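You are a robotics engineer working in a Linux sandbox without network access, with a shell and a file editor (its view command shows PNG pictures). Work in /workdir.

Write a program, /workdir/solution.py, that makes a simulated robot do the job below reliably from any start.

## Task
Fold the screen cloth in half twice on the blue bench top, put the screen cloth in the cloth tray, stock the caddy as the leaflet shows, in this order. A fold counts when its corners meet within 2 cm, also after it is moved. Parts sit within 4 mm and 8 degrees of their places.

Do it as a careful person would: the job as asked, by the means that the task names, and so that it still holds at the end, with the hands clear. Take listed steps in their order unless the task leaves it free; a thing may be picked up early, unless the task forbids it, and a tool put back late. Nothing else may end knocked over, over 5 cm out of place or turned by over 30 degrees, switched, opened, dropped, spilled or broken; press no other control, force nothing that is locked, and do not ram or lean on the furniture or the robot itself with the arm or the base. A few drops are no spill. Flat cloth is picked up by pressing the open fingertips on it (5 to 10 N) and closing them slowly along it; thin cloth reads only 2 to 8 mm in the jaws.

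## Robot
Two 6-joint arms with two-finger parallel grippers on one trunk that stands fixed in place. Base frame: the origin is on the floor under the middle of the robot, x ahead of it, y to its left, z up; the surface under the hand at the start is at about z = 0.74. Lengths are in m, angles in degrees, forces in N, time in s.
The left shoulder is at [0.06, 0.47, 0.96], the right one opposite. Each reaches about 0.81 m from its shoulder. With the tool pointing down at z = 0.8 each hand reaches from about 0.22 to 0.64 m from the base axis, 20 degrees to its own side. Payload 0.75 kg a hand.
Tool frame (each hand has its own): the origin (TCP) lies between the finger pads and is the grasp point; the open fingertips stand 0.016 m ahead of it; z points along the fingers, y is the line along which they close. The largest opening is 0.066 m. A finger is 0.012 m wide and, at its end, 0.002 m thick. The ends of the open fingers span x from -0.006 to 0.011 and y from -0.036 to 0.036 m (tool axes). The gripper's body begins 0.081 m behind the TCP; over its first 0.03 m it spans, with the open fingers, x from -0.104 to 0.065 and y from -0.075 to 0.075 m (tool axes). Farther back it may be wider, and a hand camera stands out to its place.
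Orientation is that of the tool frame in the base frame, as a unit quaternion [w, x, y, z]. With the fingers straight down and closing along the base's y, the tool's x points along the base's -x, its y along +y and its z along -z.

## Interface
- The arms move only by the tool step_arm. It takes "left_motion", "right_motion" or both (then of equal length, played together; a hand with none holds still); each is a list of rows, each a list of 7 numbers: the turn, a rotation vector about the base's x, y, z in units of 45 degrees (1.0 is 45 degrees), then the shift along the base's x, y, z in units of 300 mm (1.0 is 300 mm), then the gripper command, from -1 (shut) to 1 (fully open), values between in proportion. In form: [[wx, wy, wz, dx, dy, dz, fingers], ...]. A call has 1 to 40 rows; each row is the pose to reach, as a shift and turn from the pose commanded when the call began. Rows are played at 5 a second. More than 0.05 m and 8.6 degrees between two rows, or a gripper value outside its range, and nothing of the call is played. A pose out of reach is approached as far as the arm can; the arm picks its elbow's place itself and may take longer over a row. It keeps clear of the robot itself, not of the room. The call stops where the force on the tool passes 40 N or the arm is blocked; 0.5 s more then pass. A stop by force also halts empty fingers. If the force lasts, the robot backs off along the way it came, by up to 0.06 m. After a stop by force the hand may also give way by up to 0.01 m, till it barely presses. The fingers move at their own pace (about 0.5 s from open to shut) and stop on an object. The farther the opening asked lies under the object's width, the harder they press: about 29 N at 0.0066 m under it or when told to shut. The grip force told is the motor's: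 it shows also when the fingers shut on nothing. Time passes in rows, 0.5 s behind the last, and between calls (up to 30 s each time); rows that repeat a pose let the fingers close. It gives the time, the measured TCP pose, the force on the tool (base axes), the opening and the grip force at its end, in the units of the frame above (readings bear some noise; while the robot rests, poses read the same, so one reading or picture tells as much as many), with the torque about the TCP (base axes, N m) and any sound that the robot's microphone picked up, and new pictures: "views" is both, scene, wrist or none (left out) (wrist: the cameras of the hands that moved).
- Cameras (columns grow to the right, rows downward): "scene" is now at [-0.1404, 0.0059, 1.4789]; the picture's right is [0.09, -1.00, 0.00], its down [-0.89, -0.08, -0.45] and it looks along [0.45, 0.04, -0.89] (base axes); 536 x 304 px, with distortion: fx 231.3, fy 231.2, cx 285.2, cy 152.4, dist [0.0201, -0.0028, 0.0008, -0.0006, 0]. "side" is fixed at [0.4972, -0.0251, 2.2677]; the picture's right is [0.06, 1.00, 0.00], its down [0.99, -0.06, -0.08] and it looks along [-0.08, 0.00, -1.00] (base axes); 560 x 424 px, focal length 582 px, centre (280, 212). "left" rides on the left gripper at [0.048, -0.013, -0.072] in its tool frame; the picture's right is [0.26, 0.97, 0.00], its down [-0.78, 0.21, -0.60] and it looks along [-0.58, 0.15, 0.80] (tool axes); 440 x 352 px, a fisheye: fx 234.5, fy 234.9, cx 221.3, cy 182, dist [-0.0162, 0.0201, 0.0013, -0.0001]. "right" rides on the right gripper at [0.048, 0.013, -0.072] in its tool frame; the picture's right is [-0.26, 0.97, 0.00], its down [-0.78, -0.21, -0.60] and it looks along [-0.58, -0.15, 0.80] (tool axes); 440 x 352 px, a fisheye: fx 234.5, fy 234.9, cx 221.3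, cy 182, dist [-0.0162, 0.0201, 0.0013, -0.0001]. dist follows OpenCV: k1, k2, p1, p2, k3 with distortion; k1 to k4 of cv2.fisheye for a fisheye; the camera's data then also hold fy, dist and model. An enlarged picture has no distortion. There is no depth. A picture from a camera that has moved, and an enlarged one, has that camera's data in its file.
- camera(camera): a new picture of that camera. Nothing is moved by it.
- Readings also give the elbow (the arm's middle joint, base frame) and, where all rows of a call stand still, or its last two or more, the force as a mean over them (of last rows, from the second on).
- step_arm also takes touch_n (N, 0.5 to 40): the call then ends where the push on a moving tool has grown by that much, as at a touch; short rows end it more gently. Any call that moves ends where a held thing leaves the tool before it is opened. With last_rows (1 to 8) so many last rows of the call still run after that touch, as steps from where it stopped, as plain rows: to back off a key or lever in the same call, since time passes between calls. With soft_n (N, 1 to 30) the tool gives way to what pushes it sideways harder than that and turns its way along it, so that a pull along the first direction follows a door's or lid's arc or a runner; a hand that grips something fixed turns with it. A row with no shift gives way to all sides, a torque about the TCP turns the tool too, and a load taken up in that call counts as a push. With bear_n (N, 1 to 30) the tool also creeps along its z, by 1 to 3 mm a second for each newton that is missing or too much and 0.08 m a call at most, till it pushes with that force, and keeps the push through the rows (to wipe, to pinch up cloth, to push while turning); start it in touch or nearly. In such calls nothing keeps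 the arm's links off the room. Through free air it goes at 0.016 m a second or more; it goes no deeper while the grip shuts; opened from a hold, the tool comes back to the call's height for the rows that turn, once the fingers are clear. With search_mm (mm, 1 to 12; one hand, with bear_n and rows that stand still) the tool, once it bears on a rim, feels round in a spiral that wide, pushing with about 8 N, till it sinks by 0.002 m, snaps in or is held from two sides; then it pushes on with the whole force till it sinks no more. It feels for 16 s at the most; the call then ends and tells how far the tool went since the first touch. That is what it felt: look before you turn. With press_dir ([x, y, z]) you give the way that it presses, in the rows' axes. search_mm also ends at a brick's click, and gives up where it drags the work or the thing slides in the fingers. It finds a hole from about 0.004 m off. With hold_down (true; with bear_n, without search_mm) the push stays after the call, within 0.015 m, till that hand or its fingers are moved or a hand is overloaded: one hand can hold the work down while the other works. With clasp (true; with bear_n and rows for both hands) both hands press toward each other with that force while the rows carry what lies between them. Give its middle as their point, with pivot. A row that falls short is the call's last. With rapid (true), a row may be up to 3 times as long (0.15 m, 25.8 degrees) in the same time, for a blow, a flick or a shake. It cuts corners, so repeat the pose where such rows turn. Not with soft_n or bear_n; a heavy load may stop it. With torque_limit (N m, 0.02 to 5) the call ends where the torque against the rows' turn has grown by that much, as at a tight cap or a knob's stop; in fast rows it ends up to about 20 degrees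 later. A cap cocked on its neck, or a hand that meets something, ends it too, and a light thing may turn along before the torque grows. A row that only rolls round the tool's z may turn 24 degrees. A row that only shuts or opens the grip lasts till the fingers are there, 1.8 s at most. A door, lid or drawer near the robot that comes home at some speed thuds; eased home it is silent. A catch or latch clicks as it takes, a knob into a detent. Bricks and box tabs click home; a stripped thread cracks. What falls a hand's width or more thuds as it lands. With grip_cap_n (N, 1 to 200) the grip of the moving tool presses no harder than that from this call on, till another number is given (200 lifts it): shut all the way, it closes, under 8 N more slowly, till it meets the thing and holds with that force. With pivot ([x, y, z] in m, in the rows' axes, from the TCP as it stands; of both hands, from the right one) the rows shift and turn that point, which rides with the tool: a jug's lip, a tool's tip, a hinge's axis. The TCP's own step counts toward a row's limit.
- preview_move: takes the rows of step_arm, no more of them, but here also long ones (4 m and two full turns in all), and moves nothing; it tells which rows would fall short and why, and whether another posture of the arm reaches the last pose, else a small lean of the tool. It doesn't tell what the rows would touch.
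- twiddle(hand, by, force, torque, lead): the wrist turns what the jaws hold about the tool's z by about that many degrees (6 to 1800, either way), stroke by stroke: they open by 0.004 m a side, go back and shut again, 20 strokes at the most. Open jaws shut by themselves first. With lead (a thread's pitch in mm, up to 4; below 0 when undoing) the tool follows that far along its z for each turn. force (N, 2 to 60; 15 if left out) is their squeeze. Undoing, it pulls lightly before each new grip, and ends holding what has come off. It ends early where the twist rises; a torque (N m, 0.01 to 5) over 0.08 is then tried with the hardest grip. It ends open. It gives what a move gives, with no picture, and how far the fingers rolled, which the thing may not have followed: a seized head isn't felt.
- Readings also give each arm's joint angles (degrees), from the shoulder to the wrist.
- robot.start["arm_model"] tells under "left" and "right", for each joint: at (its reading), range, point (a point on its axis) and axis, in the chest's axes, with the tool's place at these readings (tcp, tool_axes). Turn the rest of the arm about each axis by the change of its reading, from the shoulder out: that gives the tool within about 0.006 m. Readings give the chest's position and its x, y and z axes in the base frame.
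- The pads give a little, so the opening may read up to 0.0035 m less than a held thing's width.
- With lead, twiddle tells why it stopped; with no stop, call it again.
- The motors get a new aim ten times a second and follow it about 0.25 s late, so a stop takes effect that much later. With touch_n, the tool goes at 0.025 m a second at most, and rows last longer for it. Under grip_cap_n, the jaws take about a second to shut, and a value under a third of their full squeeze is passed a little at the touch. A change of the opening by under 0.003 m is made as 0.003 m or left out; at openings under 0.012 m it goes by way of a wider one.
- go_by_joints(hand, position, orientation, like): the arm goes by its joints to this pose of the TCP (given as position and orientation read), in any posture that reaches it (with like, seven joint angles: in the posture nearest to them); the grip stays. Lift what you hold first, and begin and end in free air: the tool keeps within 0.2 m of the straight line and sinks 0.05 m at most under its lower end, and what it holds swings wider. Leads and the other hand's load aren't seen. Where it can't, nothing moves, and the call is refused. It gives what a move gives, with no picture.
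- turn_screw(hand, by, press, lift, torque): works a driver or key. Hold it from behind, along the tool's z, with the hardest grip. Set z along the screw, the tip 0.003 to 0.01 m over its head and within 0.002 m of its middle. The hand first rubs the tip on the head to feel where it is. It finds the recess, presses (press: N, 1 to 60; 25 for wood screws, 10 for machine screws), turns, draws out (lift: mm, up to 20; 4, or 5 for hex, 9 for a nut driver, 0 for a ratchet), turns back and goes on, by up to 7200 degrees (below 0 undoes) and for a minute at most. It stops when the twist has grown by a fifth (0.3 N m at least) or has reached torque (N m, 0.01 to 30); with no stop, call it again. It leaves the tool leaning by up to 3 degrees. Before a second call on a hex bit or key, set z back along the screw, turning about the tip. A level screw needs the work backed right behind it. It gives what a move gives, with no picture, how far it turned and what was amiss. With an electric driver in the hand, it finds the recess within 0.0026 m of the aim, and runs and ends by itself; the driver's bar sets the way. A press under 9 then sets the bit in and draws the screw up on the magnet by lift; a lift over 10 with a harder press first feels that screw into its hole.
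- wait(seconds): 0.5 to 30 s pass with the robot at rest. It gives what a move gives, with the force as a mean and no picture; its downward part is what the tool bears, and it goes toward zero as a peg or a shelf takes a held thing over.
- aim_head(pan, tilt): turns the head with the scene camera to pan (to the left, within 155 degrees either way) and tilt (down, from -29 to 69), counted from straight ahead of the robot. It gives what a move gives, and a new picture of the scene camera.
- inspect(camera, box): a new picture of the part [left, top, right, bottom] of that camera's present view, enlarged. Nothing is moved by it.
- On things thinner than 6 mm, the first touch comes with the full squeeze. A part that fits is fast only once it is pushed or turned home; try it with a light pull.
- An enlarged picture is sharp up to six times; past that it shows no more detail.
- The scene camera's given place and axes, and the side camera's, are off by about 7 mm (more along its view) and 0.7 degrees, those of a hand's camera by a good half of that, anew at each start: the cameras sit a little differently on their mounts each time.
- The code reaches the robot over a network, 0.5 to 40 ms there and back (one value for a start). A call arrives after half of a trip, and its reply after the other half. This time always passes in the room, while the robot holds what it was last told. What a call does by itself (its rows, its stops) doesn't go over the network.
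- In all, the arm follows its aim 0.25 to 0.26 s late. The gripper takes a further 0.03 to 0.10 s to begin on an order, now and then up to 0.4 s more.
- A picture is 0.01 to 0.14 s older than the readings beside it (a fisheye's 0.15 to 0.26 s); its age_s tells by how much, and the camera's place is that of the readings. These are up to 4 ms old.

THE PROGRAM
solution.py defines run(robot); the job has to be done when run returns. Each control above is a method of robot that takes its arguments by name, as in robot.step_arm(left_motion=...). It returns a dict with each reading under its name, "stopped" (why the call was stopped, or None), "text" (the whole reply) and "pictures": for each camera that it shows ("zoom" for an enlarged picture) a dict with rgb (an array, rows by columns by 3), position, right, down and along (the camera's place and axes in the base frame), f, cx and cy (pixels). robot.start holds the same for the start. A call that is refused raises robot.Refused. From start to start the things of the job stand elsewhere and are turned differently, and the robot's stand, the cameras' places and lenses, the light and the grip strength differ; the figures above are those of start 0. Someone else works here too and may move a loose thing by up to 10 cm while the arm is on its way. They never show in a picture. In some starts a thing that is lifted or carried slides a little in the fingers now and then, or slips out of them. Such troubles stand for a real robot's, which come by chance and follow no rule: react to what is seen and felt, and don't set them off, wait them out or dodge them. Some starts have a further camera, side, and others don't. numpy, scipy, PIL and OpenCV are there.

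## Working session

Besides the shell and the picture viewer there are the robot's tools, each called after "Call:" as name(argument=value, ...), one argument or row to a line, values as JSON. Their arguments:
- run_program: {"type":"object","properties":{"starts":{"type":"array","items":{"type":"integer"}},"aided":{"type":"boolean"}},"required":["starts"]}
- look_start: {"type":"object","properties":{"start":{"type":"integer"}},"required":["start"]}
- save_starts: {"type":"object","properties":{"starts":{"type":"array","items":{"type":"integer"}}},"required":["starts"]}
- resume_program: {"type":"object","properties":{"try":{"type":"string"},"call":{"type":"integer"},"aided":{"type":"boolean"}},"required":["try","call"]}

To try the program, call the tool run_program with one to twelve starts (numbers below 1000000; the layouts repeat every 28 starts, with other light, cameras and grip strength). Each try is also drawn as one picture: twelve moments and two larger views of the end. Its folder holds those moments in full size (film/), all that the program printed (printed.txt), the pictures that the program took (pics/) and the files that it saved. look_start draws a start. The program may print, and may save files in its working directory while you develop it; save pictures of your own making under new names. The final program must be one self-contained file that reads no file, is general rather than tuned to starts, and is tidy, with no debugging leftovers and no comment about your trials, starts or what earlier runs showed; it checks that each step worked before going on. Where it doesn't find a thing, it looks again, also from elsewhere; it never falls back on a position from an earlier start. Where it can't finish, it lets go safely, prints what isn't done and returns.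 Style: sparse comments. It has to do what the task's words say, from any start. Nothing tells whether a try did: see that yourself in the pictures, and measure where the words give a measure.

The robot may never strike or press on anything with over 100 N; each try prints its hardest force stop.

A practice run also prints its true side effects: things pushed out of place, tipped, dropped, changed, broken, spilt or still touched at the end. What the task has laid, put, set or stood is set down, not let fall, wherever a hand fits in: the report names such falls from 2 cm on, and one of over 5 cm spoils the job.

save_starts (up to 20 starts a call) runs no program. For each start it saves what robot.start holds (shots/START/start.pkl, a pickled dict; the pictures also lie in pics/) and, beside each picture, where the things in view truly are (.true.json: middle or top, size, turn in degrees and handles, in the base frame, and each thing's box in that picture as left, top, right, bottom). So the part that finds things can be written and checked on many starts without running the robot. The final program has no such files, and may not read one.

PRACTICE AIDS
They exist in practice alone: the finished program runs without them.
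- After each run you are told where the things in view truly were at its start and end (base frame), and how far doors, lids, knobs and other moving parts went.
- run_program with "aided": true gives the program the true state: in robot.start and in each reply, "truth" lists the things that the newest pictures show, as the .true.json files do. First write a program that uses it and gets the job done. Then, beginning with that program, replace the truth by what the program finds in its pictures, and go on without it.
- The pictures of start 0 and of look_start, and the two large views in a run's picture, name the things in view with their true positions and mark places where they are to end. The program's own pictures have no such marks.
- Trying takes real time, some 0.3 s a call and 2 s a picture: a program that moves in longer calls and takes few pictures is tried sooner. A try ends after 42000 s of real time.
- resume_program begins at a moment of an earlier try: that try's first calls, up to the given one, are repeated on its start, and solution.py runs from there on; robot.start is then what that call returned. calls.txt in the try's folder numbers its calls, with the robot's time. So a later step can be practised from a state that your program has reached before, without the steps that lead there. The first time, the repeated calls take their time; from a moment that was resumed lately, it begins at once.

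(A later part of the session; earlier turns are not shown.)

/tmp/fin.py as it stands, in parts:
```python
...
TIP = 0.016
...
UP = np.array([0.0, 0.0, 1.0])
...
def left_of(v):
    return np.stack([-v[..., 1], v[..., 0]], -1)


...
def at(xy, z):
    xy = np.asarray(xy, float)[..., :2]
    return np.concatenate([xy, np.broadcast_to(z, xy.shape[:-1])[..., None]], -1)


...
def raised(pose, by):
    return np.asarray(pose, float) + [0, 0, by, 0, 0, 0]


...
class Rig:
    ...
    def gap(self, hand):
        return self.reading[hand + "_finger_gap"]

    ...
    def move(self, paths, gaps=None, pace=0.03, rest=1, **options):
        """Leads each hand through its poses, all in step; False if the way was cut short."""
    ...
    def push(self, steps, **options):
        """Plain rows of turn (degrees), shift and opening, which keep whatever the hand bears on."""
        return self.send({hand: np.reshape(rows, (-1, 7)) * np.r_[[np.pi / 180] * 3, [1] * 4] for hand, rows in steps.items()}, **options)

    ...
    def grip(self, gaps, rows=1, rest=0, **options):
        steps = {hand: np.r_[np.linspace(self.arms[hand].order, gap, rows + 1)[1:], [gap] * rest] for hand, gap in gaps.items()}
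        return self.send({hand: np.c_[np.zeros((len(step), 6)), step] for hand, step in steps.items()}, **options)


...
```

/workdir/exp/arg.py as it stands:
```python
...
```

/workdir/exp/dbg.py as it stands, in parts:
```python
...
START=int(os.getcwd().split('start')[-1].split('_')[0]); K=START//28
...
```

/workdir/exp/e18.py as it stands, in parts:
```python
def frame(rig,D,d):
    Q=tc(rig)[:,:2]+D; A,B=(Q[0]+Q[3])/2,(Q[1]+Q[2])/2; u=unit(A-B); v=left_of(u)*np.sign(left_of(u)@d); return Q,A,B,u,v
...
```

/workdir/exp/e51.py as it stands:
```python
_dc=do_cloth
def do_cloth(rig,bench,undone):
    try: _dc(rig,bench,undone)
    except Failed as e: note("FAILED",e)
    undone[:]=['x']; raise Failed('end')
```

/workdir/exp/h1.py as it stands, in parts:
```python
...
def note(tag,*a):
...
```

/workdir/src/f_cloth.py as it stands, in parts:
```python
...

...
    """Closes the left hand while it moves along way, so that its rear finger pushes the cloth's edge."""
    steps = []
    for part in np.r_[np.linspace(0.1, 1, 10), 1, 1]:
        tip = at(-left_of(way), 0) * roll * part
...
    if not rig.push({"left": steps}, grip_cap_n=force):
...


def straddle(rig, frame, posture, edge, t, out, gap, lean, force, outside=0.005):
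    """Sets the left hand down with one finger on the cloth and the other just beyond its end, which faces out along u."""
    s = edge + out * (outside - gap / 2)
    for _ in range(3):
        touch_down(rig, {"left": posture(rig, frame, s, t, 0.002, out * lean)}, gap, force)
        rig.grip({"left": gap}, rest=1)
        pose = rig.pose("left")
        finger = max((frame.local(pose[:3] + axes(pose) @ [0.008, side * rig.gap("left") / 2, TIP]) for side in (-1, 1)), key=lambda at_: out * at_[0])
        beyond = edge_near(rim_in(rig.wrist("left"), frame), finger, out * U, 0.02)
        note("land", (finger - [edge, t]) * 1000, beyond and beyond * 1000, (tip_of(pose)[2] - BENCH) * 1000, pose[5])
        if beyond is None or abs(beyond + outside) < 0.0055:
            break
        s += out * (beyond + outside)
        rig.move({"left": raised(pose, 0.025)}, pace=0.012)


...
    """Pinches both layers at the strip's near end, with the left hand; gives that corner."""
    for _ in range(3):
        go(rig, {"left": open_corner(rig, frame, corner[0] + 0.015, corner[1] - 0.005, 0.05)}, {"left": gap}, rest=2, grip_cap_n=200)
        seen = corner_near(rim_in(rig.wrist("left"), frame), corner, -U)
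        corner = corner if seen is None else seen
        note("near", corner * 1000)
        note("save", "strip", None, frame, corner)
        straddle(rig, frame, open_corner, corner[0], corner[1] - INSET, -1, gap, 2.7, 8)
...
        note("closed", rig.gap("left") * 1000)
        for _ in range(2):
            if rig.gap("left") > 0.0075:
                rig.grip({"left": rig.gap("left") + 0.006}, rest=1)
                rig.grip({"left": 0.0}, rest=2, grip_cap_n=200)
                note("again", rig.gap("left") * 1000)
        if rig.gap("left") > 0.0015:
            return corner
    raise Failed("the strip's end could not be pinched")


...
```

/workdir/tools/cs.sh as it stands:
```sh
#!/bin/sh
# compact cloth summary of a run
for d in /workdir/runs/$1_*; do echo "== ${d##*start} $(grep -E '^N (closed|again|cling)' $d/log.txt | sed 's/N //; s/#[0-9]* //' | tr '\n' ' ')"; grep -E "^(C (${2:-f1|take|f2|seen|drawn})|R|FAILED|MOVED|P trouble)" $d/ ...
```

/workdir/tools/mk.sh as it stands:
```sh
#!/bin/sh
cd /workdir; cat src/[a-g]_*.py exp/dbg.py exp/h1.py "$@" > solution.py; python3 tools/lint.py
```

View /workdir/v/a.png

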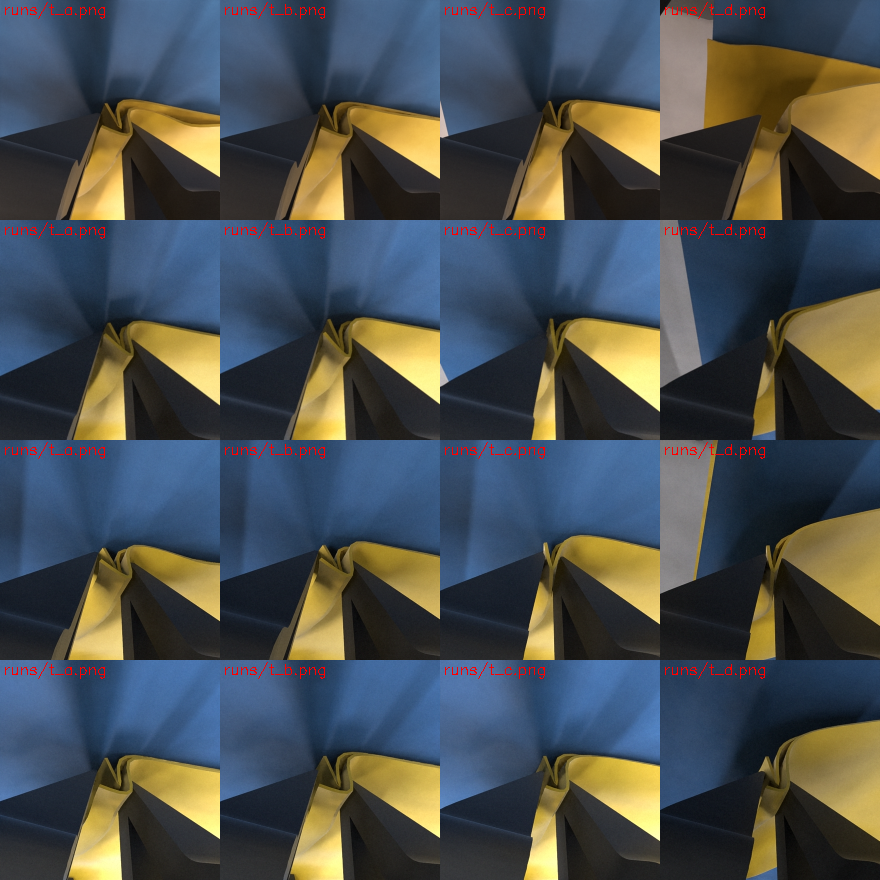

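```bash
cd /workdir
python3 - <<'E'
p='src/f_cloth.py'; s=open(p).read()
a=s.index("def close_by("); b=s.index("def straddle(")
s=s[:a]+'''def close_by(rig, way, gap, shift, roll=0.0, lead=0.0, force=20, till=0.0):
    """Closes the left hand while it moves along way, so that its rear finger pushes the cloth's edge."""
    steps = []
    for part in np.r_[np.linspace(0.1, 1, 10), 1, 1]:
        tip = at(-left_of(way), 0) * roll * part
        steps.append([*tip, *(at(way * (shift * part + lead * min(1, 3 * part)), 0) + np.cross(np.radians(tip), TIP * UP)), gap + (till - gap) * part])
    if not rig.push({"left": steps}, grip_cap_n=force):
        rig.grip({"left": till}, rest=2)


'''+s[b:]
s=s.replace("def take_open_corner(rig, frame, corner, gap=0.044):","def take_open_corner(rig, frame, corner, gap=0.041, loose=0.013):")
s=s.replace("""-1, gap, 2.4, 9)
        close_by(rig, frame.u, gap, gap / 2, lead=0.005)
""","""-1, gap, 2.7, 8)
        close_by(rig, frame.u, gap, (gap - loose) / 2, lead=0.004, till=loose)
        note("cloth", frame, "f1", rig.gap("left") * 1000)
        pose = raised(rig.pose("left"), 0.003)
        rig.move({"left": pose}, pace=0.002)
        rig.move({"left": pose - [*0.003 * frame.u, 0, 0, 0, 0]}, {"left": 0.0}, pace=0.002, rest=3)
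""")
open(p,'w').write(s)
E
cat > exp/e61.py <<'E'
_to=take_open_corner
def take_open_corner(rig,frame,corner): return _to(rig,frame,corner,*A['v'][START%len(A['v'])])
E
echo "A=dict(v=[(0.040,0.013),(0.043,0.012)])" > exp/arg.py; tools/mk.sh exp/arg.py exp/e51.py exp/e61.py
```

```text
(no output)
```

Call:
run_program(
  starts=[376,377,378,379,380,381,382,383,384,385,386,387],
  aided=true,
)

```text
start 376: the program ran to its end; ended at 267 s after 182 calls; force stops 0; side effects: none; picture: runs/184_start376/film.png
truly, at the start (base frame, m): screen cloth middle [0.349, 0.152, 0.741], its own corners [[0.192, 0.293, 0.741], [0.207, -0.004, 0.741], [0.505, 0.016, 0.742], [0.488, 0.304, 0.741]], 100% lying open; blue bench top top [0.535, 0.125, 0.74], turned -90.0 degrees; cloth tray inside top [0.385, 0.46, 0.744], turned -90.0 degrees; cleaning caddy middle [0.508, -0.132, 0.754], turned -95.0 degrees; solvent bottle middle [0.233, -0.319, 0.793], turned -108.0 degrees; screen spray middle [0.429, -0.371, 0.794], turned -19.0 degrees; finger cot tube middle [0.327, -0.307, 0.775], turned -68.0 degrees; air blower middle [0.236, -0.238, 0.794], turned 32.0 degrees; swab tube middle [0.372, -0.219, 0.783], turned -176.0 degrees; lens brush middle [0.336, -0.16, 0.78], turned -105.0 degrees; inspection torch middle [0.222, -0.15, 0.782], turned -155.0 degrees; sticker tub middle [0.344, -0.044, 0.769], turned -70.0 degrees
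truly, at the end (base frame, m): screen cloth middle [0.39, 0.492, 0.748], its own corners [[0.459, 0.424, 0.747], [0.455, 0.423, 0.753], [0.455, 0.433, 0.753], [0.457, 0.427, 0.745]], 25% lying open; blue bench top top [0.535, 0.125, 0.74], turned -90.0 degrees; cloth tray inside top [0.385, 0.46, 0.744], turned -90.0 degrees; cleaning caddy middle [0.508, -0.132, 0.754], turned -95.0 degrees; solvent bottle middle [0.233, -0.319, 0.793], turned -108.0 degrees; screen spray middle [0.429, -0.371, 0.794], turned -19.0 degrees; finger cot tube middle [0.327, -0.307, 0.775], turned -68.0 degrees; air blower middle [0.236, -0.238, 0.794], turned 32.0 degrees; swab tube middle [0.372, -0.219, 0.783], turned -176.0 degrees; lens brush middle [0.336, -0.16, 0.78], turned -105.0 degrees; inspection torch middle [0.222, -0.15, 0.782], turned -155.0 degrees; sticker tub middle [0.344, -0.044, 0.769], turned -70.0 degrees; cloth tray middle [0.385, 0.46, 0.752], turned -90.0 degrees; red lead middle [0.342, -0.815, 0.742]; red power plug middle [0.49, -0.78, 0.745], turned -90.0 degrees; red usb plug middle [0.488, -0.85, 0.744], turned -90.0 degrees
Stopped: end. Not done: x.

start 377: the program ran to its end; ended at 302 s after 219 calls; force stops 0; side effects: none; picture: runs/184_start377/film.png
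truly, at the start (base frame, m): screen cloth middle [0.431, 0.151, 0.741], its own corners [[0.252, 0.264, 0.741], [0.317, -0.027, 0.741], [0.608, 0.043, 0.742], [0.543, 0.324, 0.741]], 100% lying open; blue bench top top [0.535, 0.125, 0.74], turned -90.0 degrees; cloth tray inside top [0.385, 0.46, 0.744], turned -90.0 degrees; cleaning caddy middle [0.472, -0.172, 0.754], turned -92.0 degrees; solvent bottle middle [0.342, -0.077, 0.793], turned -86.0 degrees; screen spray middle [0.337, -0.431, 0.794], turned -49.0 degrees; finger cot tube middle [0.345, -0.168, 0.775], turned -21.0 degrees; air blower middle [0.256, -0.334, 0.794], turned 72.0 degrees; swab tube middle [0.23, -0.096, 0.783], turned 22.0 degrees; lens brush middle [0.288, -0.23, 0.78], turned -86.0 degrees; inspection torch middle [0.328, -0.281, 0.782], turned 94.0 degrees; sticker tub middle [0.421, -0.399, 0.769], turned 11.0 degrees; leaflet middle [0.735, -0.096, 0.873], turned -96.0 degrees
truly, at the end (base frame, m): screen cloth middle [0.372, 0.483, 0.749], its own corners [[0.466, 0.464, 0.745], [0.474, 0.455, 0.752], [0.472, 0.467, 0.751], [0.448, 0.448, 0.745]], 26% lying open; blue bench top top [0.535, 0.125, 0.74], turned -90.0 degrees; cloth tray inside top [0.385, 0.46, 0.744], turned -90.0 degrees; cleaning caddy middle [0.472, -0.172, 0.754], turned -92.0 degrees; solvent bottle middle [0.342, -0.077, 0.793], turned -86.0 degrees; screen spray middle [0.337, -0.431, 0.794], turned -49.0 degrees; finger cot tube middle [0.345, -0.168, 0.775], turned -21.0 degrees; air blower middle [0.256, -0.334, 0.794], turned 72.0 degrees; swab tube middle [0.23, -0.096, 0.783], turned 22.0 degrees; lens brush middle [0.288, -0.23, 0.78], turned -86.0 degrees; inspection torch middle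 [0.328, -0.281, 0.782], turned 94.0 degrees; sticker tub middle [0.421, -0.399, 0.769], turned 11.0 degrees; cloth tray middle [0.385, 0.46, 0.752], turned -90.0 degrees; red lead middle [0.342, -0.815, 0.742]; red power plug middle [0.49, -0.78, 0.745], turned -90.0 degrees; red usb plug middle [0.488, -0.85, 0.744], turned -90.0 degrees
Stopped: end. Not done: x.

start 378: the program ran to its end; ended at 289 s after 199 calls; force stops 0; side effects: none; picture: runs/184_start378/film.png
truly, at the start (base frame, m): screen cloth middle [0.368, 0.153, 0.741], its own corners [[0.193, 0.272, 0.741], [0.248, -0.021, 0.741], [0.541, 0.039, 0.742], [0.486, 0.322, 0.741]], 100% lying open; blue bench top top [0.535, 0.125, 0.74], turned -90.0 degrees; cloth tray inside top [0.385, 0.46, 0.744], turned -90.0 degrees; cleaning caddy middle [0.511, -0.208, 0.754], turned -101.0 degrees; solvent bottle middle [0.384, -0.248, 0.793], turned -149.0 degrees; screen spray middle [0.277, -0.182, 0.794], turned -45.0 degrees; finger cot tube middle [0.344, -0.182, 0.775], turned 98.0 degrees; air blower middle [0.362, -0.045, 0.794], turned 105.0 degrees; swab tube middle [0.209, -0.012, 0.783], turned 150.0 degrees; lens brush middle [0.224, -0.096, 0.78], turned -2.0 degrees; inspection torch middle [0.318, -0.275, 0.782], turned 176.0 degrees; sticker tub middle [0.383, -0.396, 0.769], turned -143.0 degrees
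truly, at the end (base frame, m): screen cloth middle [0.383, 0.477, 0.748], its own corners [[0.462, 0.42, 0.747], [0.464, 0.419, 0.754], [0.461, 0.432, 0.761], [0.458, 0.423, 0.745]], 26% lying open; blue bench top top [0.535, 0.125, 0.74], turned -90.0 degrees; cloth tray inside top [0.385, 0.46, 0.744], turned -90.0 degrees; cleaning caddy middle [0.511, -0.208, 0.754], turned -101.0 degrees; solvent bottle middle [0.384, -0.248, 0.793], turned -149.0 degrees; screen spray middle [0.277, -0.182, 0.794], turned -45.0 degrees; finger cot tube middle [0.344, -0.182, 0.775], turned 98.0 degrees; air blower middle [0.27, -0.356, 0.794], turned 79.0 degrees; swab tube middle [0.209, -0.012, 0.783], turned 150.0 degrees; lens brush middle [0.224, -0.096, 0.78], turned -2.0 degrees; inspection torch middle [0.318, -0.275, 0.782], turned 176.0 degrees; sticker tub middle [0.383, -0.396, 0.769], turned -143.0 degrees; cloth tray middle [0.385, 0.46, 0.752], turned -90.0 degrees; red lead middle [0.342, -0.815, 0.742]; red power plug middle [0.49, -0.78, 0.745], turned -90.0 degrees; red usb plug middle [0.488, -0.85, 0.744], turned -90.0 degrees
Stopped: end. Not done: x.

start 379: the program ran to its end; ended at 257 s after 178 calls; force stops 0; side effects: none; picture: runs/184_start379/film.png
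truly, at the start (base frame, m): screen cloth middle [0.467, 0.057, 0.741], its own corners [[0.309, 0.198, 0.741], [0.325, -0.099, 0.741], [0.623, -0.078, 0.742], [0.606, 0.21, 0.741]], 100% lying open; blue bench top top [0.585, 0.025, 0.74], turned -90.0 degrees; cloth tray inside top [0.435, 0.36, 0.744], turned -90.0 degrees; cleaning caddy middle [0.585, -0.282, 0.754], turned -89.0 degrees; solvent bottle middle [0.546, -0.467, 0.793], turned 120.0 degrees; screen spray middle [0.347, -0.14, 0.794], turned -118.0 degrees; finger cot tube middle [0.433, -0.196, 0.775], turned -109.0 degrees; air blower middle [0.339, -0.456, 0.794], turned -77.0 degrees; swab tube middle [0.383, -0.323, 0.783], turned 75.0 degrees; lens brush middle [0.282, -0.281, 0.78], turned -89.0 degrees; inspection torch middle [0.331, -0.317, 0.782], turned 164.0 degrees; sticker tub middle [0.282, -0.205, 0.769], turned 43.0 degrees; leaflet middle [0.766, -0.265, 0.873], turned -90.0 degrees; cloth tray middle [0.435, 0.36, 0.752], turned -90.0 degrees
truly, at the end (base frame, m): screen cloth middle [0.441, 0.378, 0.748], its own corners [[0.517, 0.314, 0.747], [0.514, 0.314, 0.755], [0.518, 0.322, 0.758], [0.512, 0.317, 0.745]], 26% lying open; blue bench top top [0.585, 0.025, 0.74], turned -90.0 degrees; cloth tray inside top [0.435, 0.36, 0.744], turned -90.0 degrees; cleaning caddy middle [0.585, -0.282, 0.754], turned -89.0 degrees; solvent bottle middle [0.546, -0.467, 0.793], turned 120.0 degrees; screen spray middle [0.347, -0.14, 0.794], turned -118.0 degrees; finger cot tube middle [0.433, -0.196, 0.775], turned -109.0 degrees; air blower middle [0.339, -0.456, 0.794], turned -77.0 degrees; swab tube middle [0.383, -0.323, 0.783], turned 75.0 degrees; lens brush middle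 [0.282, -0.281, 0.78], turned -89.0 degrees; inspection torch middle [0.331, -0.317, 0.782], turned 164.0 degrees; sticker tub middle [0.282, -0.205, 0.769], turned 43.0 degrees; cloth tray middle [0.435, 0.36, 0.752], turned -90.0 degrees; red lead middle [0.392, -0.915, 0.742]
Stopped: end. Not done: x.

start 380: the program ran to its end; ended at 264 s after 180 calls; force stops 0; side effects: none; picture: runs/184_start380/film.png
truly, at the start (base frame, m): screen cloth middle [0.413, 0.089, 0.741], its own corners [[0.252, 0.225, 0.741], [0.276, -0.071, 0.741], [0.573, -0.042, 0.742], [0.548, 0.245, 0.741]], 100% lying open; blue bench top top [0.585, 0.075, 0.74], turned -90.0 degrees; cloth tray inside top [0.435, 0.41, 0.744], turned -90.0 degrees; cleaning caddy middle [0.533, -0.368, 0.754], turned 97.0 degrees; solvent bottle middle [0.293, -0.338, 0.793], turned -163.0 degrees; screen spray middle [0.26, -0.239, 0.794], turned -27.0 degrees; finger cot tube middle [0.279, -0.181, 0.775], turned -73.0 degrees; air blower middle [0.379, -0.098, 0.794], turned 19.0 degrees; swab tube middle [0.403, -0.449, 0.783], turned -125.0 degrees; lens brush middle [0.349, -0.46, 0.78], turned -29.0 degrees; inspection torch middle [0.447, -0.131, 0.782], turned 4.0 degrees; sticker tub middle [0.381, -0.336, 0.769], turned -53.0 degrees
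truly, at the end (base frame, m): screen cloth middle [0.434, 0.437, 0.748], its own corners [[0.502, 0.368, 0.747], [0.501, 0.367, 0.755], [0.506, 0.384, 0.751], [0.498, 0.371, 0.745]], 26% lying open; blue bench top top [0.585, 0.075, 0.74], turned -90.0 degrees; cloth tray inside top [0.435, 0.41, 0.744], turned -90.0 degrees; cleaning caddy middle [0.533, -0.368, 0.754], turned 97.0 degrees; solvent bottle middle [0.293, -0.338, 0.793], turned -163.0 degrees; screen spray middle [0.26, -0.239, 0.794], turned -27.0 degrees; finger cot tube middle [0.279, -0.181, 0.775], turned -73.0 degrees; air blower middle [0.379, -0.098, 0.794], turned 19.0 degrees; swab tube middle [0.403, -0.449, 0.783], turned -125.0 degrees; lens brush middle [0.349, -0.46, 0.78], turned -29.0 degrees; inspection torch middle [0.447, -0.131, 0.782], turned 4.0 degrees; sticker tub middle [0.381, -0.336, 0.769], turned -53.0 degrees; cloth tray middle [0.435, 0.41, 0.752], turned -90.0 degrees; red lead middle [0.392, -0.865, 0.742]; red power plug middle [0.54, -0.83, 0.745], turned -90.0 degrees
Stopped: end. Not done: x.

start 381: the program ran to its end; ended at 223 s after 144 calls; force stops 0; side effects: none; picture: runs/184_start381/film.png
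truly, at the start (base frame, m): screen cloth middle [0.397, 0.068, 0.741], its own corners [[0.251, 0.221, 0.741], [0.243, -0.077, 0.741], [0.542, -0.08, 0.742], [0.548, 0.209, 0.741]], 100% lying open; blue bench top top [0.535, 0.025, 0.74], turned -90.0 degrees; cloth tray inside top [0.385, 0.36, 0.744], turned -90.0 degrees; cleaning caddy middle [0.518, -0.411, 0.754], turned -89.0 degrees; solvent bottle middle [0.387, -0.519, 0.793], turned 156.0 degrees; screen spray middle [0.293, -0.296, 0.794], turned 68.0 degrees; finger cot tube middle [0.39, -0.396, 0.775], turned -9.0 degrees; air blower middle [0.233, -0.199, 0.794], turned 111.0 degrees; swab tube middle [0.442, -0.143, 0.783], turned 63.0 degrees; lens brush middle [0.293, -0.406, 0.78], turned -78.0 degrees; inspection torch middle [0.352, -0.225, 0.782], turned -46.0 degrees; sticker tub middle [0.233, -0.339, 0.769], turned -1.0 degrees; cloth tray middle [0.385, 0.36, 0.752], turned -90.0 degrees
truly, at the end (base frame, m): screen cloth middle [0.385, 0.374, 0.748], its own corners [[0.457, 0.304, 0.747], [0.453, 0.304, 0.756], [0.455, 0.315, 0.759], [0.453, 0.307, 0.745]], 27% lying open; blue bench top top [0.535, 0.025, 0.74], turned -90.0 degrees; cloth tray inside top [0.385, 0.36, 0.744], turned -90.0 degrees; cleaning caddy middle [0.518, -0.411, 0.754], turned -89.0 degrees; solvent bottle middle [0.387, -0.519, 0.793], turned 156.0 degrees; screen spray middle [0.293, -0.296, 0.794], turned 68.0 degrees; finger cot tube middle [0.39, -0.396, 0.775], turned -9.0 degrees; air blower middle [0.233, -0.199, 0.794], turned 111.0 degrees; swab tube middle [0.442, -0.143, 0.783], turned 63.0 degrees; lens brush middle [0.293, -0.406, 0.78], turned -78.0 degrees; inspection torch middle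 [0.352, -0.225, 0.782], turned -46.0 degrees; sticker tub middle [0.233, -0.339, 0.769], turned -1.0 degrees; cloth tray middle [0.385, 0.36, 0.752], turned -90.0 degrees; red lead middle [0.342, -0.915, 0.742]; red power plug middle [0.49, -0.88, 0.745], turned -90.0 degrees
Stopped: end. Not done: x.

start 382: the program ran to its end; ended at 272 s after 169 calls; force stops 0; side effects: none; picture: runs/184_start382/film.png
truly, at the start (base frame, m): screen cloth middle [0.49, 0.107, 0.741], its own corners [[0.335, 0.251, 0.741], [0.345, -0.046, 0.741], [0.644, -0.032, 0.742], [0.632, 0.257, 0.741]], 100% lying open; blue bench top top [0.585, 0.075, 0.74], turned -90.0 degrees; cloth tray inside top [0.435, 0.41, 0.744], turned -90.0 degrees; cleaning caddy middle [0.569, -0.259, 0.754], turned -99.0 degrees; solvent bottle middle [0.334, -0.462, 0.793], turned -127.0 degrees; screen spray middle [0.4, -0.434, 0.794], turned -120.0 degrees; finger cot tube middle [0.354, -0.286, 0.775], turned -148.0 degrees; air blower middle [0.296, -0.357, 0.794], turned 49.0 degrees; swab tube middle [0.342, -0.114, 0.783], turned -29.0 degrees; lens brush middle [0.455, -0.205, 0.78], turned 36.0 degrees; inspection torch middle [0.454, -0.121, 0.782], turned -91.0 degrees; sticker tub middle [0.39, -0.174, 0.769], turned -39.0 degrees
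truly, at the end (base frame, m): screen cloth middle [0.423, 0.428, 0.748], its own corners [[0.498, 0.361, 0.747], [0.497, 0.361, 0.757], [0.495, 0.366, 0.758], [0.49, 0.363, 0.745]], 25% lying open; blue bench top top [0.585, 0.075, 0.74], turned -90.0 degrees; cloth tray inside top [0.435, 0.41, 0.744], turned -90.0 degrees; cleaning caddy middle [0.569, -0.259, 0.754], turned -99.0 degrees; solvent bottle middle [0.334, -0.462, 0.793], turned -127.0 degrees; screen spray middle [0.4, -0.434, 0.794], turned -120.0 degrees; finger cot tube middle [0.354, -0.286, 0.775], turned -148.0 degrees; air blower middle [0.296, -0.357, 0.794], turned 49.0 degrees; swab tube middle [0.342, -0.114, 0.783], turned -29.0 degrees; lens brush middle [0.455, -0.205, 0.78], turned 36.0 degrees; inspection torch middle [0.303, -0.198, 0.782], turned -84.0 degrees; sticker tub middle [0.39, -0.174, 0.769], turned -39.0 degrees; cloth tray middle [0.435, 0.41, 0.752], turned -90.0 degrees; red lead middle [0.392, -0.865, 0.742]; red power plug middle [0.54, -0.83, 0.745], turned -90.0 degrees
Stopped: end. Not done: x.

start 383: the program ran to its end; ended at 288 s after 210 calls; force stops 0; side effects: none; picture: runs/184_start383/film.png
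truly, at the start (base frame, m): screen cloth middle [0.407, 0.12, 0.741], its own corners [[0.243, 0.253, 0.741], [0.273, -0.043, 0.741], [0.57, -0.008, 0.742], [0.539, 0.279, 0.741]], 100% lying open; blue bench top top [0.585, 0.075, 0.74], turned -90.0 degrees; cloth tray inside top [0.435, 0.41, 0.744], turned -90.0 degrees; cleaning caddy middle [0.554, -0.308, 0.754], turned -65.0 degrees; solvent bottle middle [0.398, -0.307, 0.793], turned 50.0 degrees; screen spray middle [0.264, -0.337, 0.794], turned -171.0 degrees; finger cot tube middle [0.329, -0.388, 0.775], turned 166.0 degrees; air blower middle [0.293, -0.264, 0.794], turned 148.0 degrees; swab tube middle [0.291, -0.1, 0.783], turned -156.0 degrees; lens brush middle [0.447, -0.135, 0.78], turned -152.0 degrees; inspection torch middle [0.368, -0.442, 0.782], turned 43.0 degrees; sticker tub middle [0.385, -0.114, 0.769], turned -142.0 degrees; leaflet middle [0.774, -0.225, 0.873], turned -90.0 degrees
truly, at the end (base frame, m): screen cloth middle [0.437, 0.423, 0.749], its own corners [[0.528, 0.384, 0.746], [0.528, 0.382, 0.755], [0.521, 0.391, 0.762], [0.521, 0.384, 0.745]], 26% lying open; blue bench top top [0.585, 0.075, 0.74], turned -90.0 degrees; cloth tray inside top [0.435, 0.41, 0.744], turned -90.0 degrees; cleaning caddy middle [0.554, -0.308, 0.754], turned -65.0 degrees; solvent bottle middle [0.398, -0.307, 0.793], turned 50.0 degrees; screen spray middle [0.264, -0.337, 0.794], turned -171.0 degrees; finger cot tube middle [0.329, -0.388, 0.775], turned 166.0 degrees; air blower middle [0.293, -0.264, 0.794], turned 148.0 degrees; swab tube middle [0.291, -0.1, 0.783], turned -156.0 degrees; lens brush middle [0.447, -0.135, 0.78], turned -152.0 degrees; inspection torch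 middle [0.368, -0.442, 0.782], turned 43.0 degrees; sticker tub middle [0.385, -0.114, 0.769], turned -142.0 degrees; cloth tray middle [0.435, 0.41, 0.752], turned -90.0 degrees; red lead middle [0.392, -0.865, 0.742]; red power plug middle [0.54, -0.83, 0.745], turned -90.0 degrees
Stopped: end. Not done: x.

start 384: the program ran to its end; ended at 256 s after 180 calls; force stops 0; side effects: none; picture: runs/184_start384/film.png
truly, at the start (base frame, m): screen cloth middle [0.37, 0.07, 0.741], its own corners [[0.224, 0.223, 0.741], [0.217, -0.075, 0.741], [0.515, -0.077, 0.742], [0.52, 0.211, 0.741]], 100% lying open; blue bench top top [0.535, 0.025, 0.74], turned -90.0 degrees; cloth tray inside top [0.385, 0.36, 0.744], turned -90.0 degrees; cleaning caddy middle [0.467, -0.262, 0.754], turned 93.0 degrees; solvent bottle middle [0.257, -0.424, 0.793], turned 174.0 degrees; screen spray middle [0.313, -0.149, 0.794], turned 85.0 degrees; finger cot tube middle [0.232, -0.357, 0.775], turned 167.0 degrees; air blower middle [0.338, -0.209, 0.794], turned -83.0 degrees; swab tube middle [0.231, -0.295, 0.783], turned 140.0 degrees; lens brush middle [0.286, -0.298, 0.78], turned 160.0 degrees; inspection torch middle [0.346, -0.378, 0.782], turned -127.0 degrees; sticker tub middle [0.342, -0.321, 0.769], turned -13.0 degrees; leaflet middle [0.695, -0.257, 0.873], turned -85.0 degrees; cloth tray middle [0.385, 0.36, 0.752], turned -90.0 degrees
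truly, at the end (base frame, m): screen cloth middle [0.378, 0.377, 0.748], its own corners [[0.463, 0.331, 0.746], [0.468, 0.326, 0.752], [0.469, 0.338, 0.751], [0.458, 0.332, 0.745]], 27% lying open; blue bench top top [0.535, 0.025, 0.74], turned -90.0 degrees; cloth tray inside top [0.385, 0.36, 0.744], turned -90.0 degrees; cleaning caddy middle [0.467, -0.262, 0.754], turned 93.0 degrees; solvent bottle middle [0.257, -0.424, 0.793], turned 174.0 degrees; screen spray middle [0.313, -0.149, 0.794], turned 85.0 degrees; finger cot tube middle [0.232, -0.357, 0.775], turned 167.0 degrees; air blower middle [0.338, -0.209, 0.794], turned -83.0 degrees; swab tube middle [0.231, -0.295, 0.783], turned 140.0 degrees; lens brush middle [0.286, -0.298, 0.78], turned 160.0 degrees; inspection torch middle [0.346, -0.378, 0.782], turned -127.0 degrees; sticker tub middle [0.342, -0.321, 0.769], turned -13.0 degrees; cloth tray middle [0.385, 0.36, 0.752], turned -90.0 degrees; red lead middle [0.342, -0.915, 0.742]; red power plug middle [0.49, -0.88, 0.745], turned -90.0 degrees
Stopped: end. Not done: x.

start 385: the program ran to its end; ended at 296 s after 201 calls; force stops 0; side effects: none; picture: runs/184_start385/film.png
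truly, at the start (base frame, m): screen cloth middle [0.412, 0.213, 0.741], its own corners [[0.248, 0.346, 0.741], [0.278, 0.05, 0.741], [0.575, 0.085, 0.742], [0.544, 0.372, 0.741]], 100% lying open; blue bench top top [0.535, 0.175, 0.74], turned -90.0 degrees; cloth tray inside top [0.385, 0.51, 0.744], turned -90.0 degrees; cleaning caddy middle [0.525, -0.125, 0.754], turned -81.0 degrees; solvent bottle middle [0.397, -0.008, 0.793], turned 28.0 degrees; screen spray middle [0.332, -0.146, 0.794], turned 57.0 degrees; finger cot tube middle [0.352, -0.213, 0.775], turned 65.0 degrees; air blower middle [0.218, -0.168, 0.794], turned -100.0 degrees; swab tube middle [0.283, -0.286, 0.783], turned 72.0 degrees; lens brush middle [0.307, -0.069, 0.78], turned -36.0 degrees; inspection torch middle [0.294, -0.206, 0.782], turned -155.0 degrees; sticker tub middle [0.247, -0.035, 0.769], turned 18.0 degrees; cloth tray middle [0.385, 0.51, 0.752], turned -90.0 degrees; leaflet middle [0.728, -0.11, 0.873], turned -92.0 degrees
truly, at the end (base frame, m): screen cloth middle [0.376, 0.526, 0.749], its own corners [[0.463, 0.489, 0.745], [0.471, 0.482, 0.751], [0.473, 0.492, 0.748], [0.445, 0.479, 0.746]], 27% lying open; blue bench top top [0.535, 0.175, 0.74], turned -90.0 degrees; cloth tray inside top [0.385, 0.51, 0.744], turned -90.0 degrees; cleaning caddy middle [0.525, -0.125, 0.754], turned -81.0 degrees; solvent bottle middle [0.388, -0.294, 0.793], turned 2.0 degrees; screen spray middle [0.332, -0.146, 0.794], turned 57.0 degrees; finger cot tube middle [0.352, -0.213, 0.775], turned 65.0 degrees; air blower middle [0.218, -0.168, 0.794], turned -100.0 degrees; swab tube middle [0.283, -0.286, 0.783], turned 72.0 degrees; lens brush middle [0.307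, -0.069, 0.78], turned -36.0 degrees; inspection torch middle [0.294, -0.206, 0.782], turned -155.0 degrees; sticker tub middle [0.247, -0.035, 0.769], turned 18.0 degrees; cloth tray middle [0.385, 0.51, 0.752], turned -90.0 degrees; red lead middle [0.342, -0.765, 0.742]; red power plug middle [0.49, -0.73, 0.745], turned -90.0 degrees; red usb plug middle [0.488, -0.8, 0.744], turned -90.0 degrees
Stopped: end. Not done: x.

start 386: the program ran to its end; ended at 261 s after 158 calls; force stops 0; side effects: none; picture: runs/184_start386/film.png
truly, at the start (base frame, m): screen cloth middle [0.412, 0.011, 0.741], its own corners [[0.261, 0.159, 0.741], [0.263, -0.139, 0.741], [0.562, -0.132, 0.742], [0.558, 0.157, 0.741]], 99% lying open; blue bench top top [0.585, -0.025, 0.74], turned -90.0 degrees; cloth tray inside top [0.435, 0.31, 0.744], turned -90.0 degrees; cleaning caddy middle [0.577, -0.285, 0.754], turned -97.0 degrees; solvent bottle middle [0.511, -0.472, 0.793], turned 170.0 degrees; screen spray middle [0.366, -0.189, 0.794], turned -3.0 degrees; finger cot tube middle [0.316, -0.332, 0.775], turned 171.0 degrees; air blower middle [0.382, -0.337, 0.794], turned 148.0 degrees; swab tube middle [0.463, -0.348, 0.783], turned 85.0 degrees; lens brush middle [0.312, -0.475, 0.78], turned 7.0 degrees; inspection torch middle [0.297, -0.263, 0.782], turned -175.0 degrees; sticker tub middle [0.367, -0.267, 0.769], turned 161.0 degrees; cloth tray middle [0.435, 0.31, 0.752], turned -90.0 degrees
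truly, at the end (base frame, m): screen cloth middle [0.429, 0.338, 0.748], its own corners [[0.492, 0.259, 0.747], [0.487, 0.26, 0.756], [0.487, 0.265, 0.76], [0.49, 0.264, 0.745]], 26% lying open; blue bench top top [0.585, -0.025, 0.74], turned -90.0 degrees; cloth tray inside top [0.435, 0.31, 0.744], turned -90.0 degrees; cleaning caddy middle [0.577, -0.285, 0.754], turned -97.0 degrees; solvent bottle middle [0.511, -0.472, 0.793], turned 170.0 degrees; screen spray middle [0.451, -0.259, 0.794], turned -16.0 degrees; finger cot tube middle [0.316, -0.332, 0.775], turned 171.0 degrees; air blower middle [0.382, -0.337, 0.794], turned 148.0 degrees; swab tube middle [0.463, -0.348, 0.783], turned 85.0 degrees; lens brush middle [0.312, -0.475, 0.78], turned 7.0 degrees; inspection torch middle [0.297, -0.263, 0.782], turned -175.0 degrees; sticker tub middle [0.367, -0.267, 0.769], turned 161.0 degrees; cloth tray middle [0.435, 0.31, 0.752], turned -90.0 degrees
Stopped: end. Not done: x.

start 387: the program ran to its end; ended at 261 s after 173 calls; force stops 0; side effects: none; picture: runs/184_start387/film.png
truly, at the start (base frame, m): screen cloth middle [0.463, 0.1, 0.741], its own corners [[0.305, 0.24, 0.741], [0.322, -0.057, 0.741], [0.62, -0.035, 0.742], [0.601, 0.253, 0.741]], 100% lying open; blue bench top top [0.585, 0.075, 0.74], turned -90.0 degrees; cloth tray inside top [0.435, 0.41, 0.744], turned -90.0 degrees; cleaning caddy middle [0.56, -0.219, 0.754], turned 105.0 degrees; solvent bottle middle [0.43, -0.216, 0.793], turned 84.0 degrees; screen spray middle [0.321, -0.357, 0.794], turned -140.0 degrees; finger cot tube middle [0.31, -0.087, 0.775], turned 83.0 degrees; air blower middle [0.494, -0.399, 0.794], turned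 152.0 degrees; swab tube middle [0.383, -0.084, 0.783], turned 72.0 degrees; lens brush middle [0.408, -0.307, 0.78], turned 135.0 degrees; inspection torch middle [0.321, -0.161, 0.782], turned -132.0 degrees; sticker tub middle [0.354, -0.228, 0.769], turned 41.0 degrees
truly, at the end (base frame, m): screen cloth middle [0.424, 0.431, 0.748], its own corners [[0.501, 0.365, 0.747], [0.495, 0.361, 0.753], [0.493, 0.369, 0.758], [0.494, 0.368, 0.745]], 26% lying open; blue bench top top [0.585, 0.075, 0.74], turned -90.0 degrees; cloth tray inside top [0.435, 0.41, 0.744], turned -90.0 degrees; cleaning caddy middle [0.56, -0.219, 0.754], turned 105.0 degrees; solvent bottle middle [0.43, -0.216, 0.793], turned 84.0 degrees; screen spray middle [0.321, -0.357, 0.794], turned -140.0 degrees; finger cot tube middle [0.31, -0.087, 0.775], turned 83.0 degrees; air blower middle [0.494, -0.399, 0.794], turned 152.0 degrees; swab tube middle [0.274, -0.276, 0.783], turned 54.0 degrees; lens brush middle [0.408, -0.307, 0.78], turned 135.0 degrees; inspection torch middle [0.321, -0.161, 0.782], turned -132.0 degrees; sticker tub middle [0.354, -0.228, 0.769], turned 41.0 degrees; cloth tray middle [0.435, 0.41, 0.752], turned -90.0 degrees; red lead middle [0.392, -0.865, 0.742]; red power plug middle [0.54, -0.83, 0.745], turned -90.0 degrees
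Stopped: end. Not done: x.
```

```bash
cd /workdir && sed -i 's/| sed "s\/'"'"'\/\/g;/| grep -v "FAILED.*end" | sed "s\/'"'"'\/\/g;/' tools/cs.sh; tools/cs.sh 184 'f1|take|seen|drawn' 100 | sed 's/| parts.*//; s/ c3 ([^)]*) \[[^]]*\]//; s/^\(f1 #[0-9]* ([^)]*) ([^)]*)\) ([^)]*) ([^)]*) \[.*/\1/'
```

```text
== 376 closed 7.7 again 7.9 again 8.4 cling [0. 0.] 
f1 #55 (4 5 2) (3 6 2)
f1 #65 (2 5 2) (-3 4 12) (148 64) (-122 59) 13.2
take #74 (2 4 2) (-1 5 15) (119 68) (-137 62) 8.4 35.7
seen #111 (2 5 2) (6 4 10) (-4 -1 14) max 15 [-9.8 -6.3] 0.5 9.9
seen #143 (3 4 2) (3 2 9) (-8 -2 14) max 17 [-11.3 -7.3] 0.3 11.8
drawn #166 (3 3 2) (4 -1 7) (-8 -3 6) max 13 [2 -2.5]
seen #176 (3 2 2) (4 -2 8) (-6 -2 8) max 12 [-8.5 -5.3] 0.3 8.6
R cloth max 12 xy 10 off (5 32 4) 
== 377 closed 4.5 cling [0. 0.] 
f1 #60 (2 9 0) (1 2 2)
f1 #71 (0 9 0) (-3 2 7) (145 60) (-120 61) 11.2
take #76 (-11 26 0) (-0 1 7) (128 66) (-125 63) 4.3 25.8
seen #113 (-12 24 0) (0 25 12) (-13 25 11) max 30 [-13 -1] 11.0 5.7
seen #146 (-13 22 0) (-3 25 12) (-18 26 10) max 33 [-21.3 0 ] 6.6 16.9
drawn #168 (-15 19 0) (-6 24 12) (-21 24 7) max 33 [-16.3 1 ]
seen #179 (-15 19 0) (-6 25 10) (-21 24 8) max 33 [-28 0.5] 6.6 23.6
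drawn #202 (-16 17 0) (-7 25 7) (-16 22 13) max 30 [-26.3 -8.3]
seen #213 (-16 18 0) (-7 26 7) (-19 24 6) max 31 [-24.3 -1.5] 6.6 19.7
R cloth max 31 xy 31 off (-13 23 5) 
== 378 closed 4.2 cling [0. 0.] 
f1 #73 (4 5 2) (4 6 2)
f1 #85 (3 6 2) (-3 5 4) (144 61) (-126 59) 12.9
take #90 (1 7 2) (-0 6 5) (93 66) (-162 59) 3.8 60.0
seen #125 (2 6 2) (7 7 12) (2 -1 15) max 16 [-5.8 -8 ] 2.3 6.5
seen #158 (4 3 2) (3 5 12) (-9 1 16) max 19 [-14 -4] 1.4 13.1
drawn #181 (3 3 2) (4 5 11) (-10 1 17) max 20 [-2 0.5]
seen #193 (3 4 2) (4 6 9) (-9 3 16) max 19 [-11 -5.5] 1.4 10.4
R cloth max 19 xy 13 off (-2 17 4) 
== 379 closed 4.7 cling [0. 0.] 
f1 #60 (5 5 2) (4 8 2)
f1 #70 (4 5 2) (-2 7 7) (146 63) (-121 57) 12.1
take #75 (4 4 2) (-0 6 7) (125 61) (-128 61) 4.7 32.4
seen #108 (4 5 2) (3 2 12) (-1 -0 13) max 13 [-6 -5.8] 0.0 6.6
seen #139 (4 4 2) (2 1 11) (-9 3 13) max 17 [-13 -2.8] 0.0 13.0
drawn #161 (3 5 2) (2 2 11) (-7 4 17) max 19 [-11.5 -2.5]
seen #172 (3 5 2) (3 2 10) (-5 6 13) max 15 [-8 -2.5] 0.0 8.0
R cloth max 15 xy 9 off (6 18 4) 
== 380 closed 4.6 cling [0. 0.] 
f1 #58 (4 7 1) (4 8 2)
f1 #68 (3 6 1) (-2 7 9) (151 60) (-118 58) 10.6
take #73 (2 6 1) (0 7 4) (127 59) (-127 58) 4.6 34.0
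seen #108 (3 6 2) (4 5 13) (-1 -1 15) max 15 [-4.8 -8.8] 0.0 7.5
seen #141 (2 5 2) (1 3 14) (-12 5 15) max 20 [-14.8 -2.8] 0.0 14.8
drawn #164 (3 4 2) (3 3 11) (-9 6 13) max 17 [-11.5 -1.3]
seen #174 (3 4 2) (4 3 10) (-13 8 6) max 18 [-9.8 -2 ] 0.0 9.8
R cloth max 18 xy 18 off (-1 27 4) 
== 381 closed 3.8 cling [0. 0.] 
f1 #55 (5 5 2) (5 5 2)
f1 #65 (3 5 2) (-2 5 8) (149 60) (-117 60) 10.5
take #70 (3 4 2) (-0 6 7) (125 60) (-129 62) 3.8 34.0
seen #106 (3 4 1) (7 0 12) (3 0 14) max 14 [-4.7 -6 ] 2.5 4.2
seen #138 (3 4 2) (3 0 11) (-8 2 14) max 16 [-11.8 -4.3] 1.5 10.8
R cloth max 16 xy 11 off (0 14 4) 
== 382 closed 8.2 again 5.8 cling [0.8 0. ] cling [0.9 0. ] cling [0.1 0. ] 
f1 #74 (2 10 0) (2 2 2)
f1 #84 (1 11 0) (-3 1 12) (142 63) (-128 62) 11.5
take #91 (-4 14 0) (1 4 9) (125 69) (-134 61) 5.8 26.9
seen #133 (-2 12 1) (7 9 12) (2 6 15) max 17 [-6.7 -7.3] 10.8 4.3
seen #163 (2 8 2) (2 7 12) (-3 5 13) max 14 [-6 -4.5] 6.5 2.1
R cloth max 14 xy 8 off (-12 18 4) 
== 383 closed 4.6 cling [0.4 0. ] 
f1 #56 (4 8 1) (3 6 2)
f1 #66 (2 8 1) (-1 6 3) (142 66) (-125 58) 10.6
take #71 (2 8 1) (-1 5 4) (107 71) (-147 62) 4.6 45.6
seen #105 (1 8 2) (5 5 12) (2 2 14) max 14 [-5.8 -7.5] 0.0 7.3
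seen #137 (-1 7 1) (1 5 12) (-12 6 12) max 18 [-20.3 -5.3] 0.0 20.4
drawn #160 (-1 7 2) (1 6 10) (-6 -9 23) max 27 [-4.3 -17.5]
seen #170 (-1 7 2) (1 6 10) (-6 -7 22) max 25 [-4.3 -15.8] 0.0 13.4
drawn #193 (0 7 1) (2 7 11) (-11 -3 26) max 29 [-22 -8.8]
seen #204 (0 7 1) (2 7 10) (-7 0 17) max 19 [-16 -6.8] 0.0 16.4
R cloth max 19 xy 11 off (2 13 5) 
== 384 closed 5.9 cling [0.5 0. ] 
f1 #57 (4 6 1) (2 3 2)
f1 #68 (-1 9 -1) (-2 2 7) (147 62) (-124 63) 12.7
take #73 (-3 12 -1) (-1 1 7) (118 76) (-128 66) 4.4 26.9
seen #106 (-3 10 1) (6 10 12) (-1 9 15) max 18 [-8.5 -2.8] 5.5 4.7
seen #139 (1 6 1) (4 8 11) (-11 11 15) max 22 [-16.5 0 ] 3.3 14.5
drawn #162 (0 6 1) (5 10 7) (-7 10 10) max 16 [-13 -2.5]
seen #174 (1 5 1) (6 10 7) (-6 11 6) max 14 [-11.3 -2 ] 3.3 9.0
R cloth max 14 xy 13 off (-7 17 4) 
== 385 closed 4.5 cling [0. 0.] 
f1 #78 (2 10 0) (1 3 2)
f1 #89 (2 10 0) (-2 2 8) (143 59) (-121 58) 12.5
take #94 (-7 21 -1) (0 2 6) (102 69) (-150 61) 4.5 50.7
seen #127 (-6 20 -1) (5 24 11) (-7 28 11) max 31 [-13.3 -1.3] 8.5 7.5
seen #159 (-9 19 -1) (-4 26 11) (-21 31 9) max 39 [-22.8 -0.8] 5.1 19.3
drawn #185 (-9 18 -1) (-3 26 7) (-16 27 5) max 32 [-15.8 -1.8]
seen #195 (-10 18 -1) (-3 26 5) (-13 28 2) max 31 [-12 -2] 5.1 8.5
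R cloth max 31 xy 31 off (-9 16 5) 
== 386 closed 7.6 again 8.3 again 6.3 cling [0. 0.] 
f1 #68 (6 4 2) (4 3 2)
f1 #78 (5 4 2) (-3 2 13) (148 62) (-118 61) 11.6
take #87 (2 4 2) (1 1 10) (130 65) (-127 66) 6.3 26.9
seen #120 (7 2 2) (6 -3 11) (0 -6 15) max 17 [-5.7 -11.3] 1.5 9.5
seen #152 (5 2 2) (4 -3 11) (-1 -3 15) max 15 [-6.8 -7.8] 0.9 7.7
R cloth max 15 xy 8 off (-6 28 4) 
== 387 closed 11.1 again 9.5 again 8.6 cling [0. 0.] 
f1 #81 (4 9 1) (1 2 2)
f1 #91 (2 10 1) (-2 2 10) (141 59) (-124 61) 11.9
take #100 (-2 12 1) (-1 2 22) (118 67) (-139 61) 8.6 34.0
seen #135 (-1 11 1) (5 5 8) (-2 1 14) max 16 [-6.8 -9.8] 4.3 7.7
seen #167 (3 7 2) (7 1 8) (-1 -1 13) max 14 [-6.3 -7.8] 2.6 6.5
R cloth max 14 xy 9 off (-11 21 4) 
```

```bash
cd /workdir
sed -i 's/gap=0.041, loose=0.013/gap=0.04, loose=0.013/' src/f_cloth.py
for s in 376 378 379 380 381 382 383 384 386 387; do echo "$s $(grep -E '^C (land|hold|mid|down)' runs/184_start$s/log.txt | awk '{printf "%s c2%s %s %s  ", $2,$10,$11,$12; if($2=="hold") printf "g%s ", $NF}') $(grep '^C first' runs/184_start$s/log.txt | tail -1 | awk '{print $10,$11,$12}') $(grep 'SAVE packet' runs/184_start$s/log.txt | cut -d' ' -f3)"; done
```

```text
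376 land c2(-3 -1 14)  hold c2(-4 -2 14)  g14.2 mid c2(-4 -3 15)  down c2(-7 -3 15)   (-7 -3 15) 113
378 land c2(2 -1 15)  hold c2(3 -1 16)  g12.3 mid c2(-4 0 16)  down c2(-9 1 16)   (-9 1 16) 127
379 land c2(-1 -0 13)  hold c2(-4 1 13)  g12.9 mid c2(-5 3 13)  down c2(-10 3 13)   (-9 3 13) 110
380 land c2(-1 -1 15)  hold c2(-1 0 15)  g13.2 mid c2(-6 4 16)  down c2(-11 4 15)   (-11 4 15) 110
381 land c2(3 0 14)  hold c2(2 0 14)  g14.3 mid c2(-5 0 15)  down c2(-8 1 14)   (-8 2 14) 108
382 land c2(2 6 15)  hold c2(3 4 15)  g9.9 mid c2(-3 6 15)  down c2(-2 5 14)   (-3 6 14) 135
383 land c2(2 2 14)  hold c2(-3 3 14)  g10.3 mid c2(-8 4 14)  down c2(-12 5 13)   (-12 4 13) 107
384 land c2(-1 9 15)  hold c2(2 7 16)  g11.1 mid c2(-10 10 16)  down c2(-12 10 16)   (-11 11 15) 108
386 land c2(0 -6 15)  hold c2(-1 -5 16)  g12.9 mid c2(-1 -4 16)  down c2(-2 -4 18)   (-4 -3 18) 122
387 land c2(-2 1 14)  hold c2(-3 1 14)  g11.9 mid c2(-2 0 14)  down c2(-1 -1 13)   (-1 -1 13) 137
```

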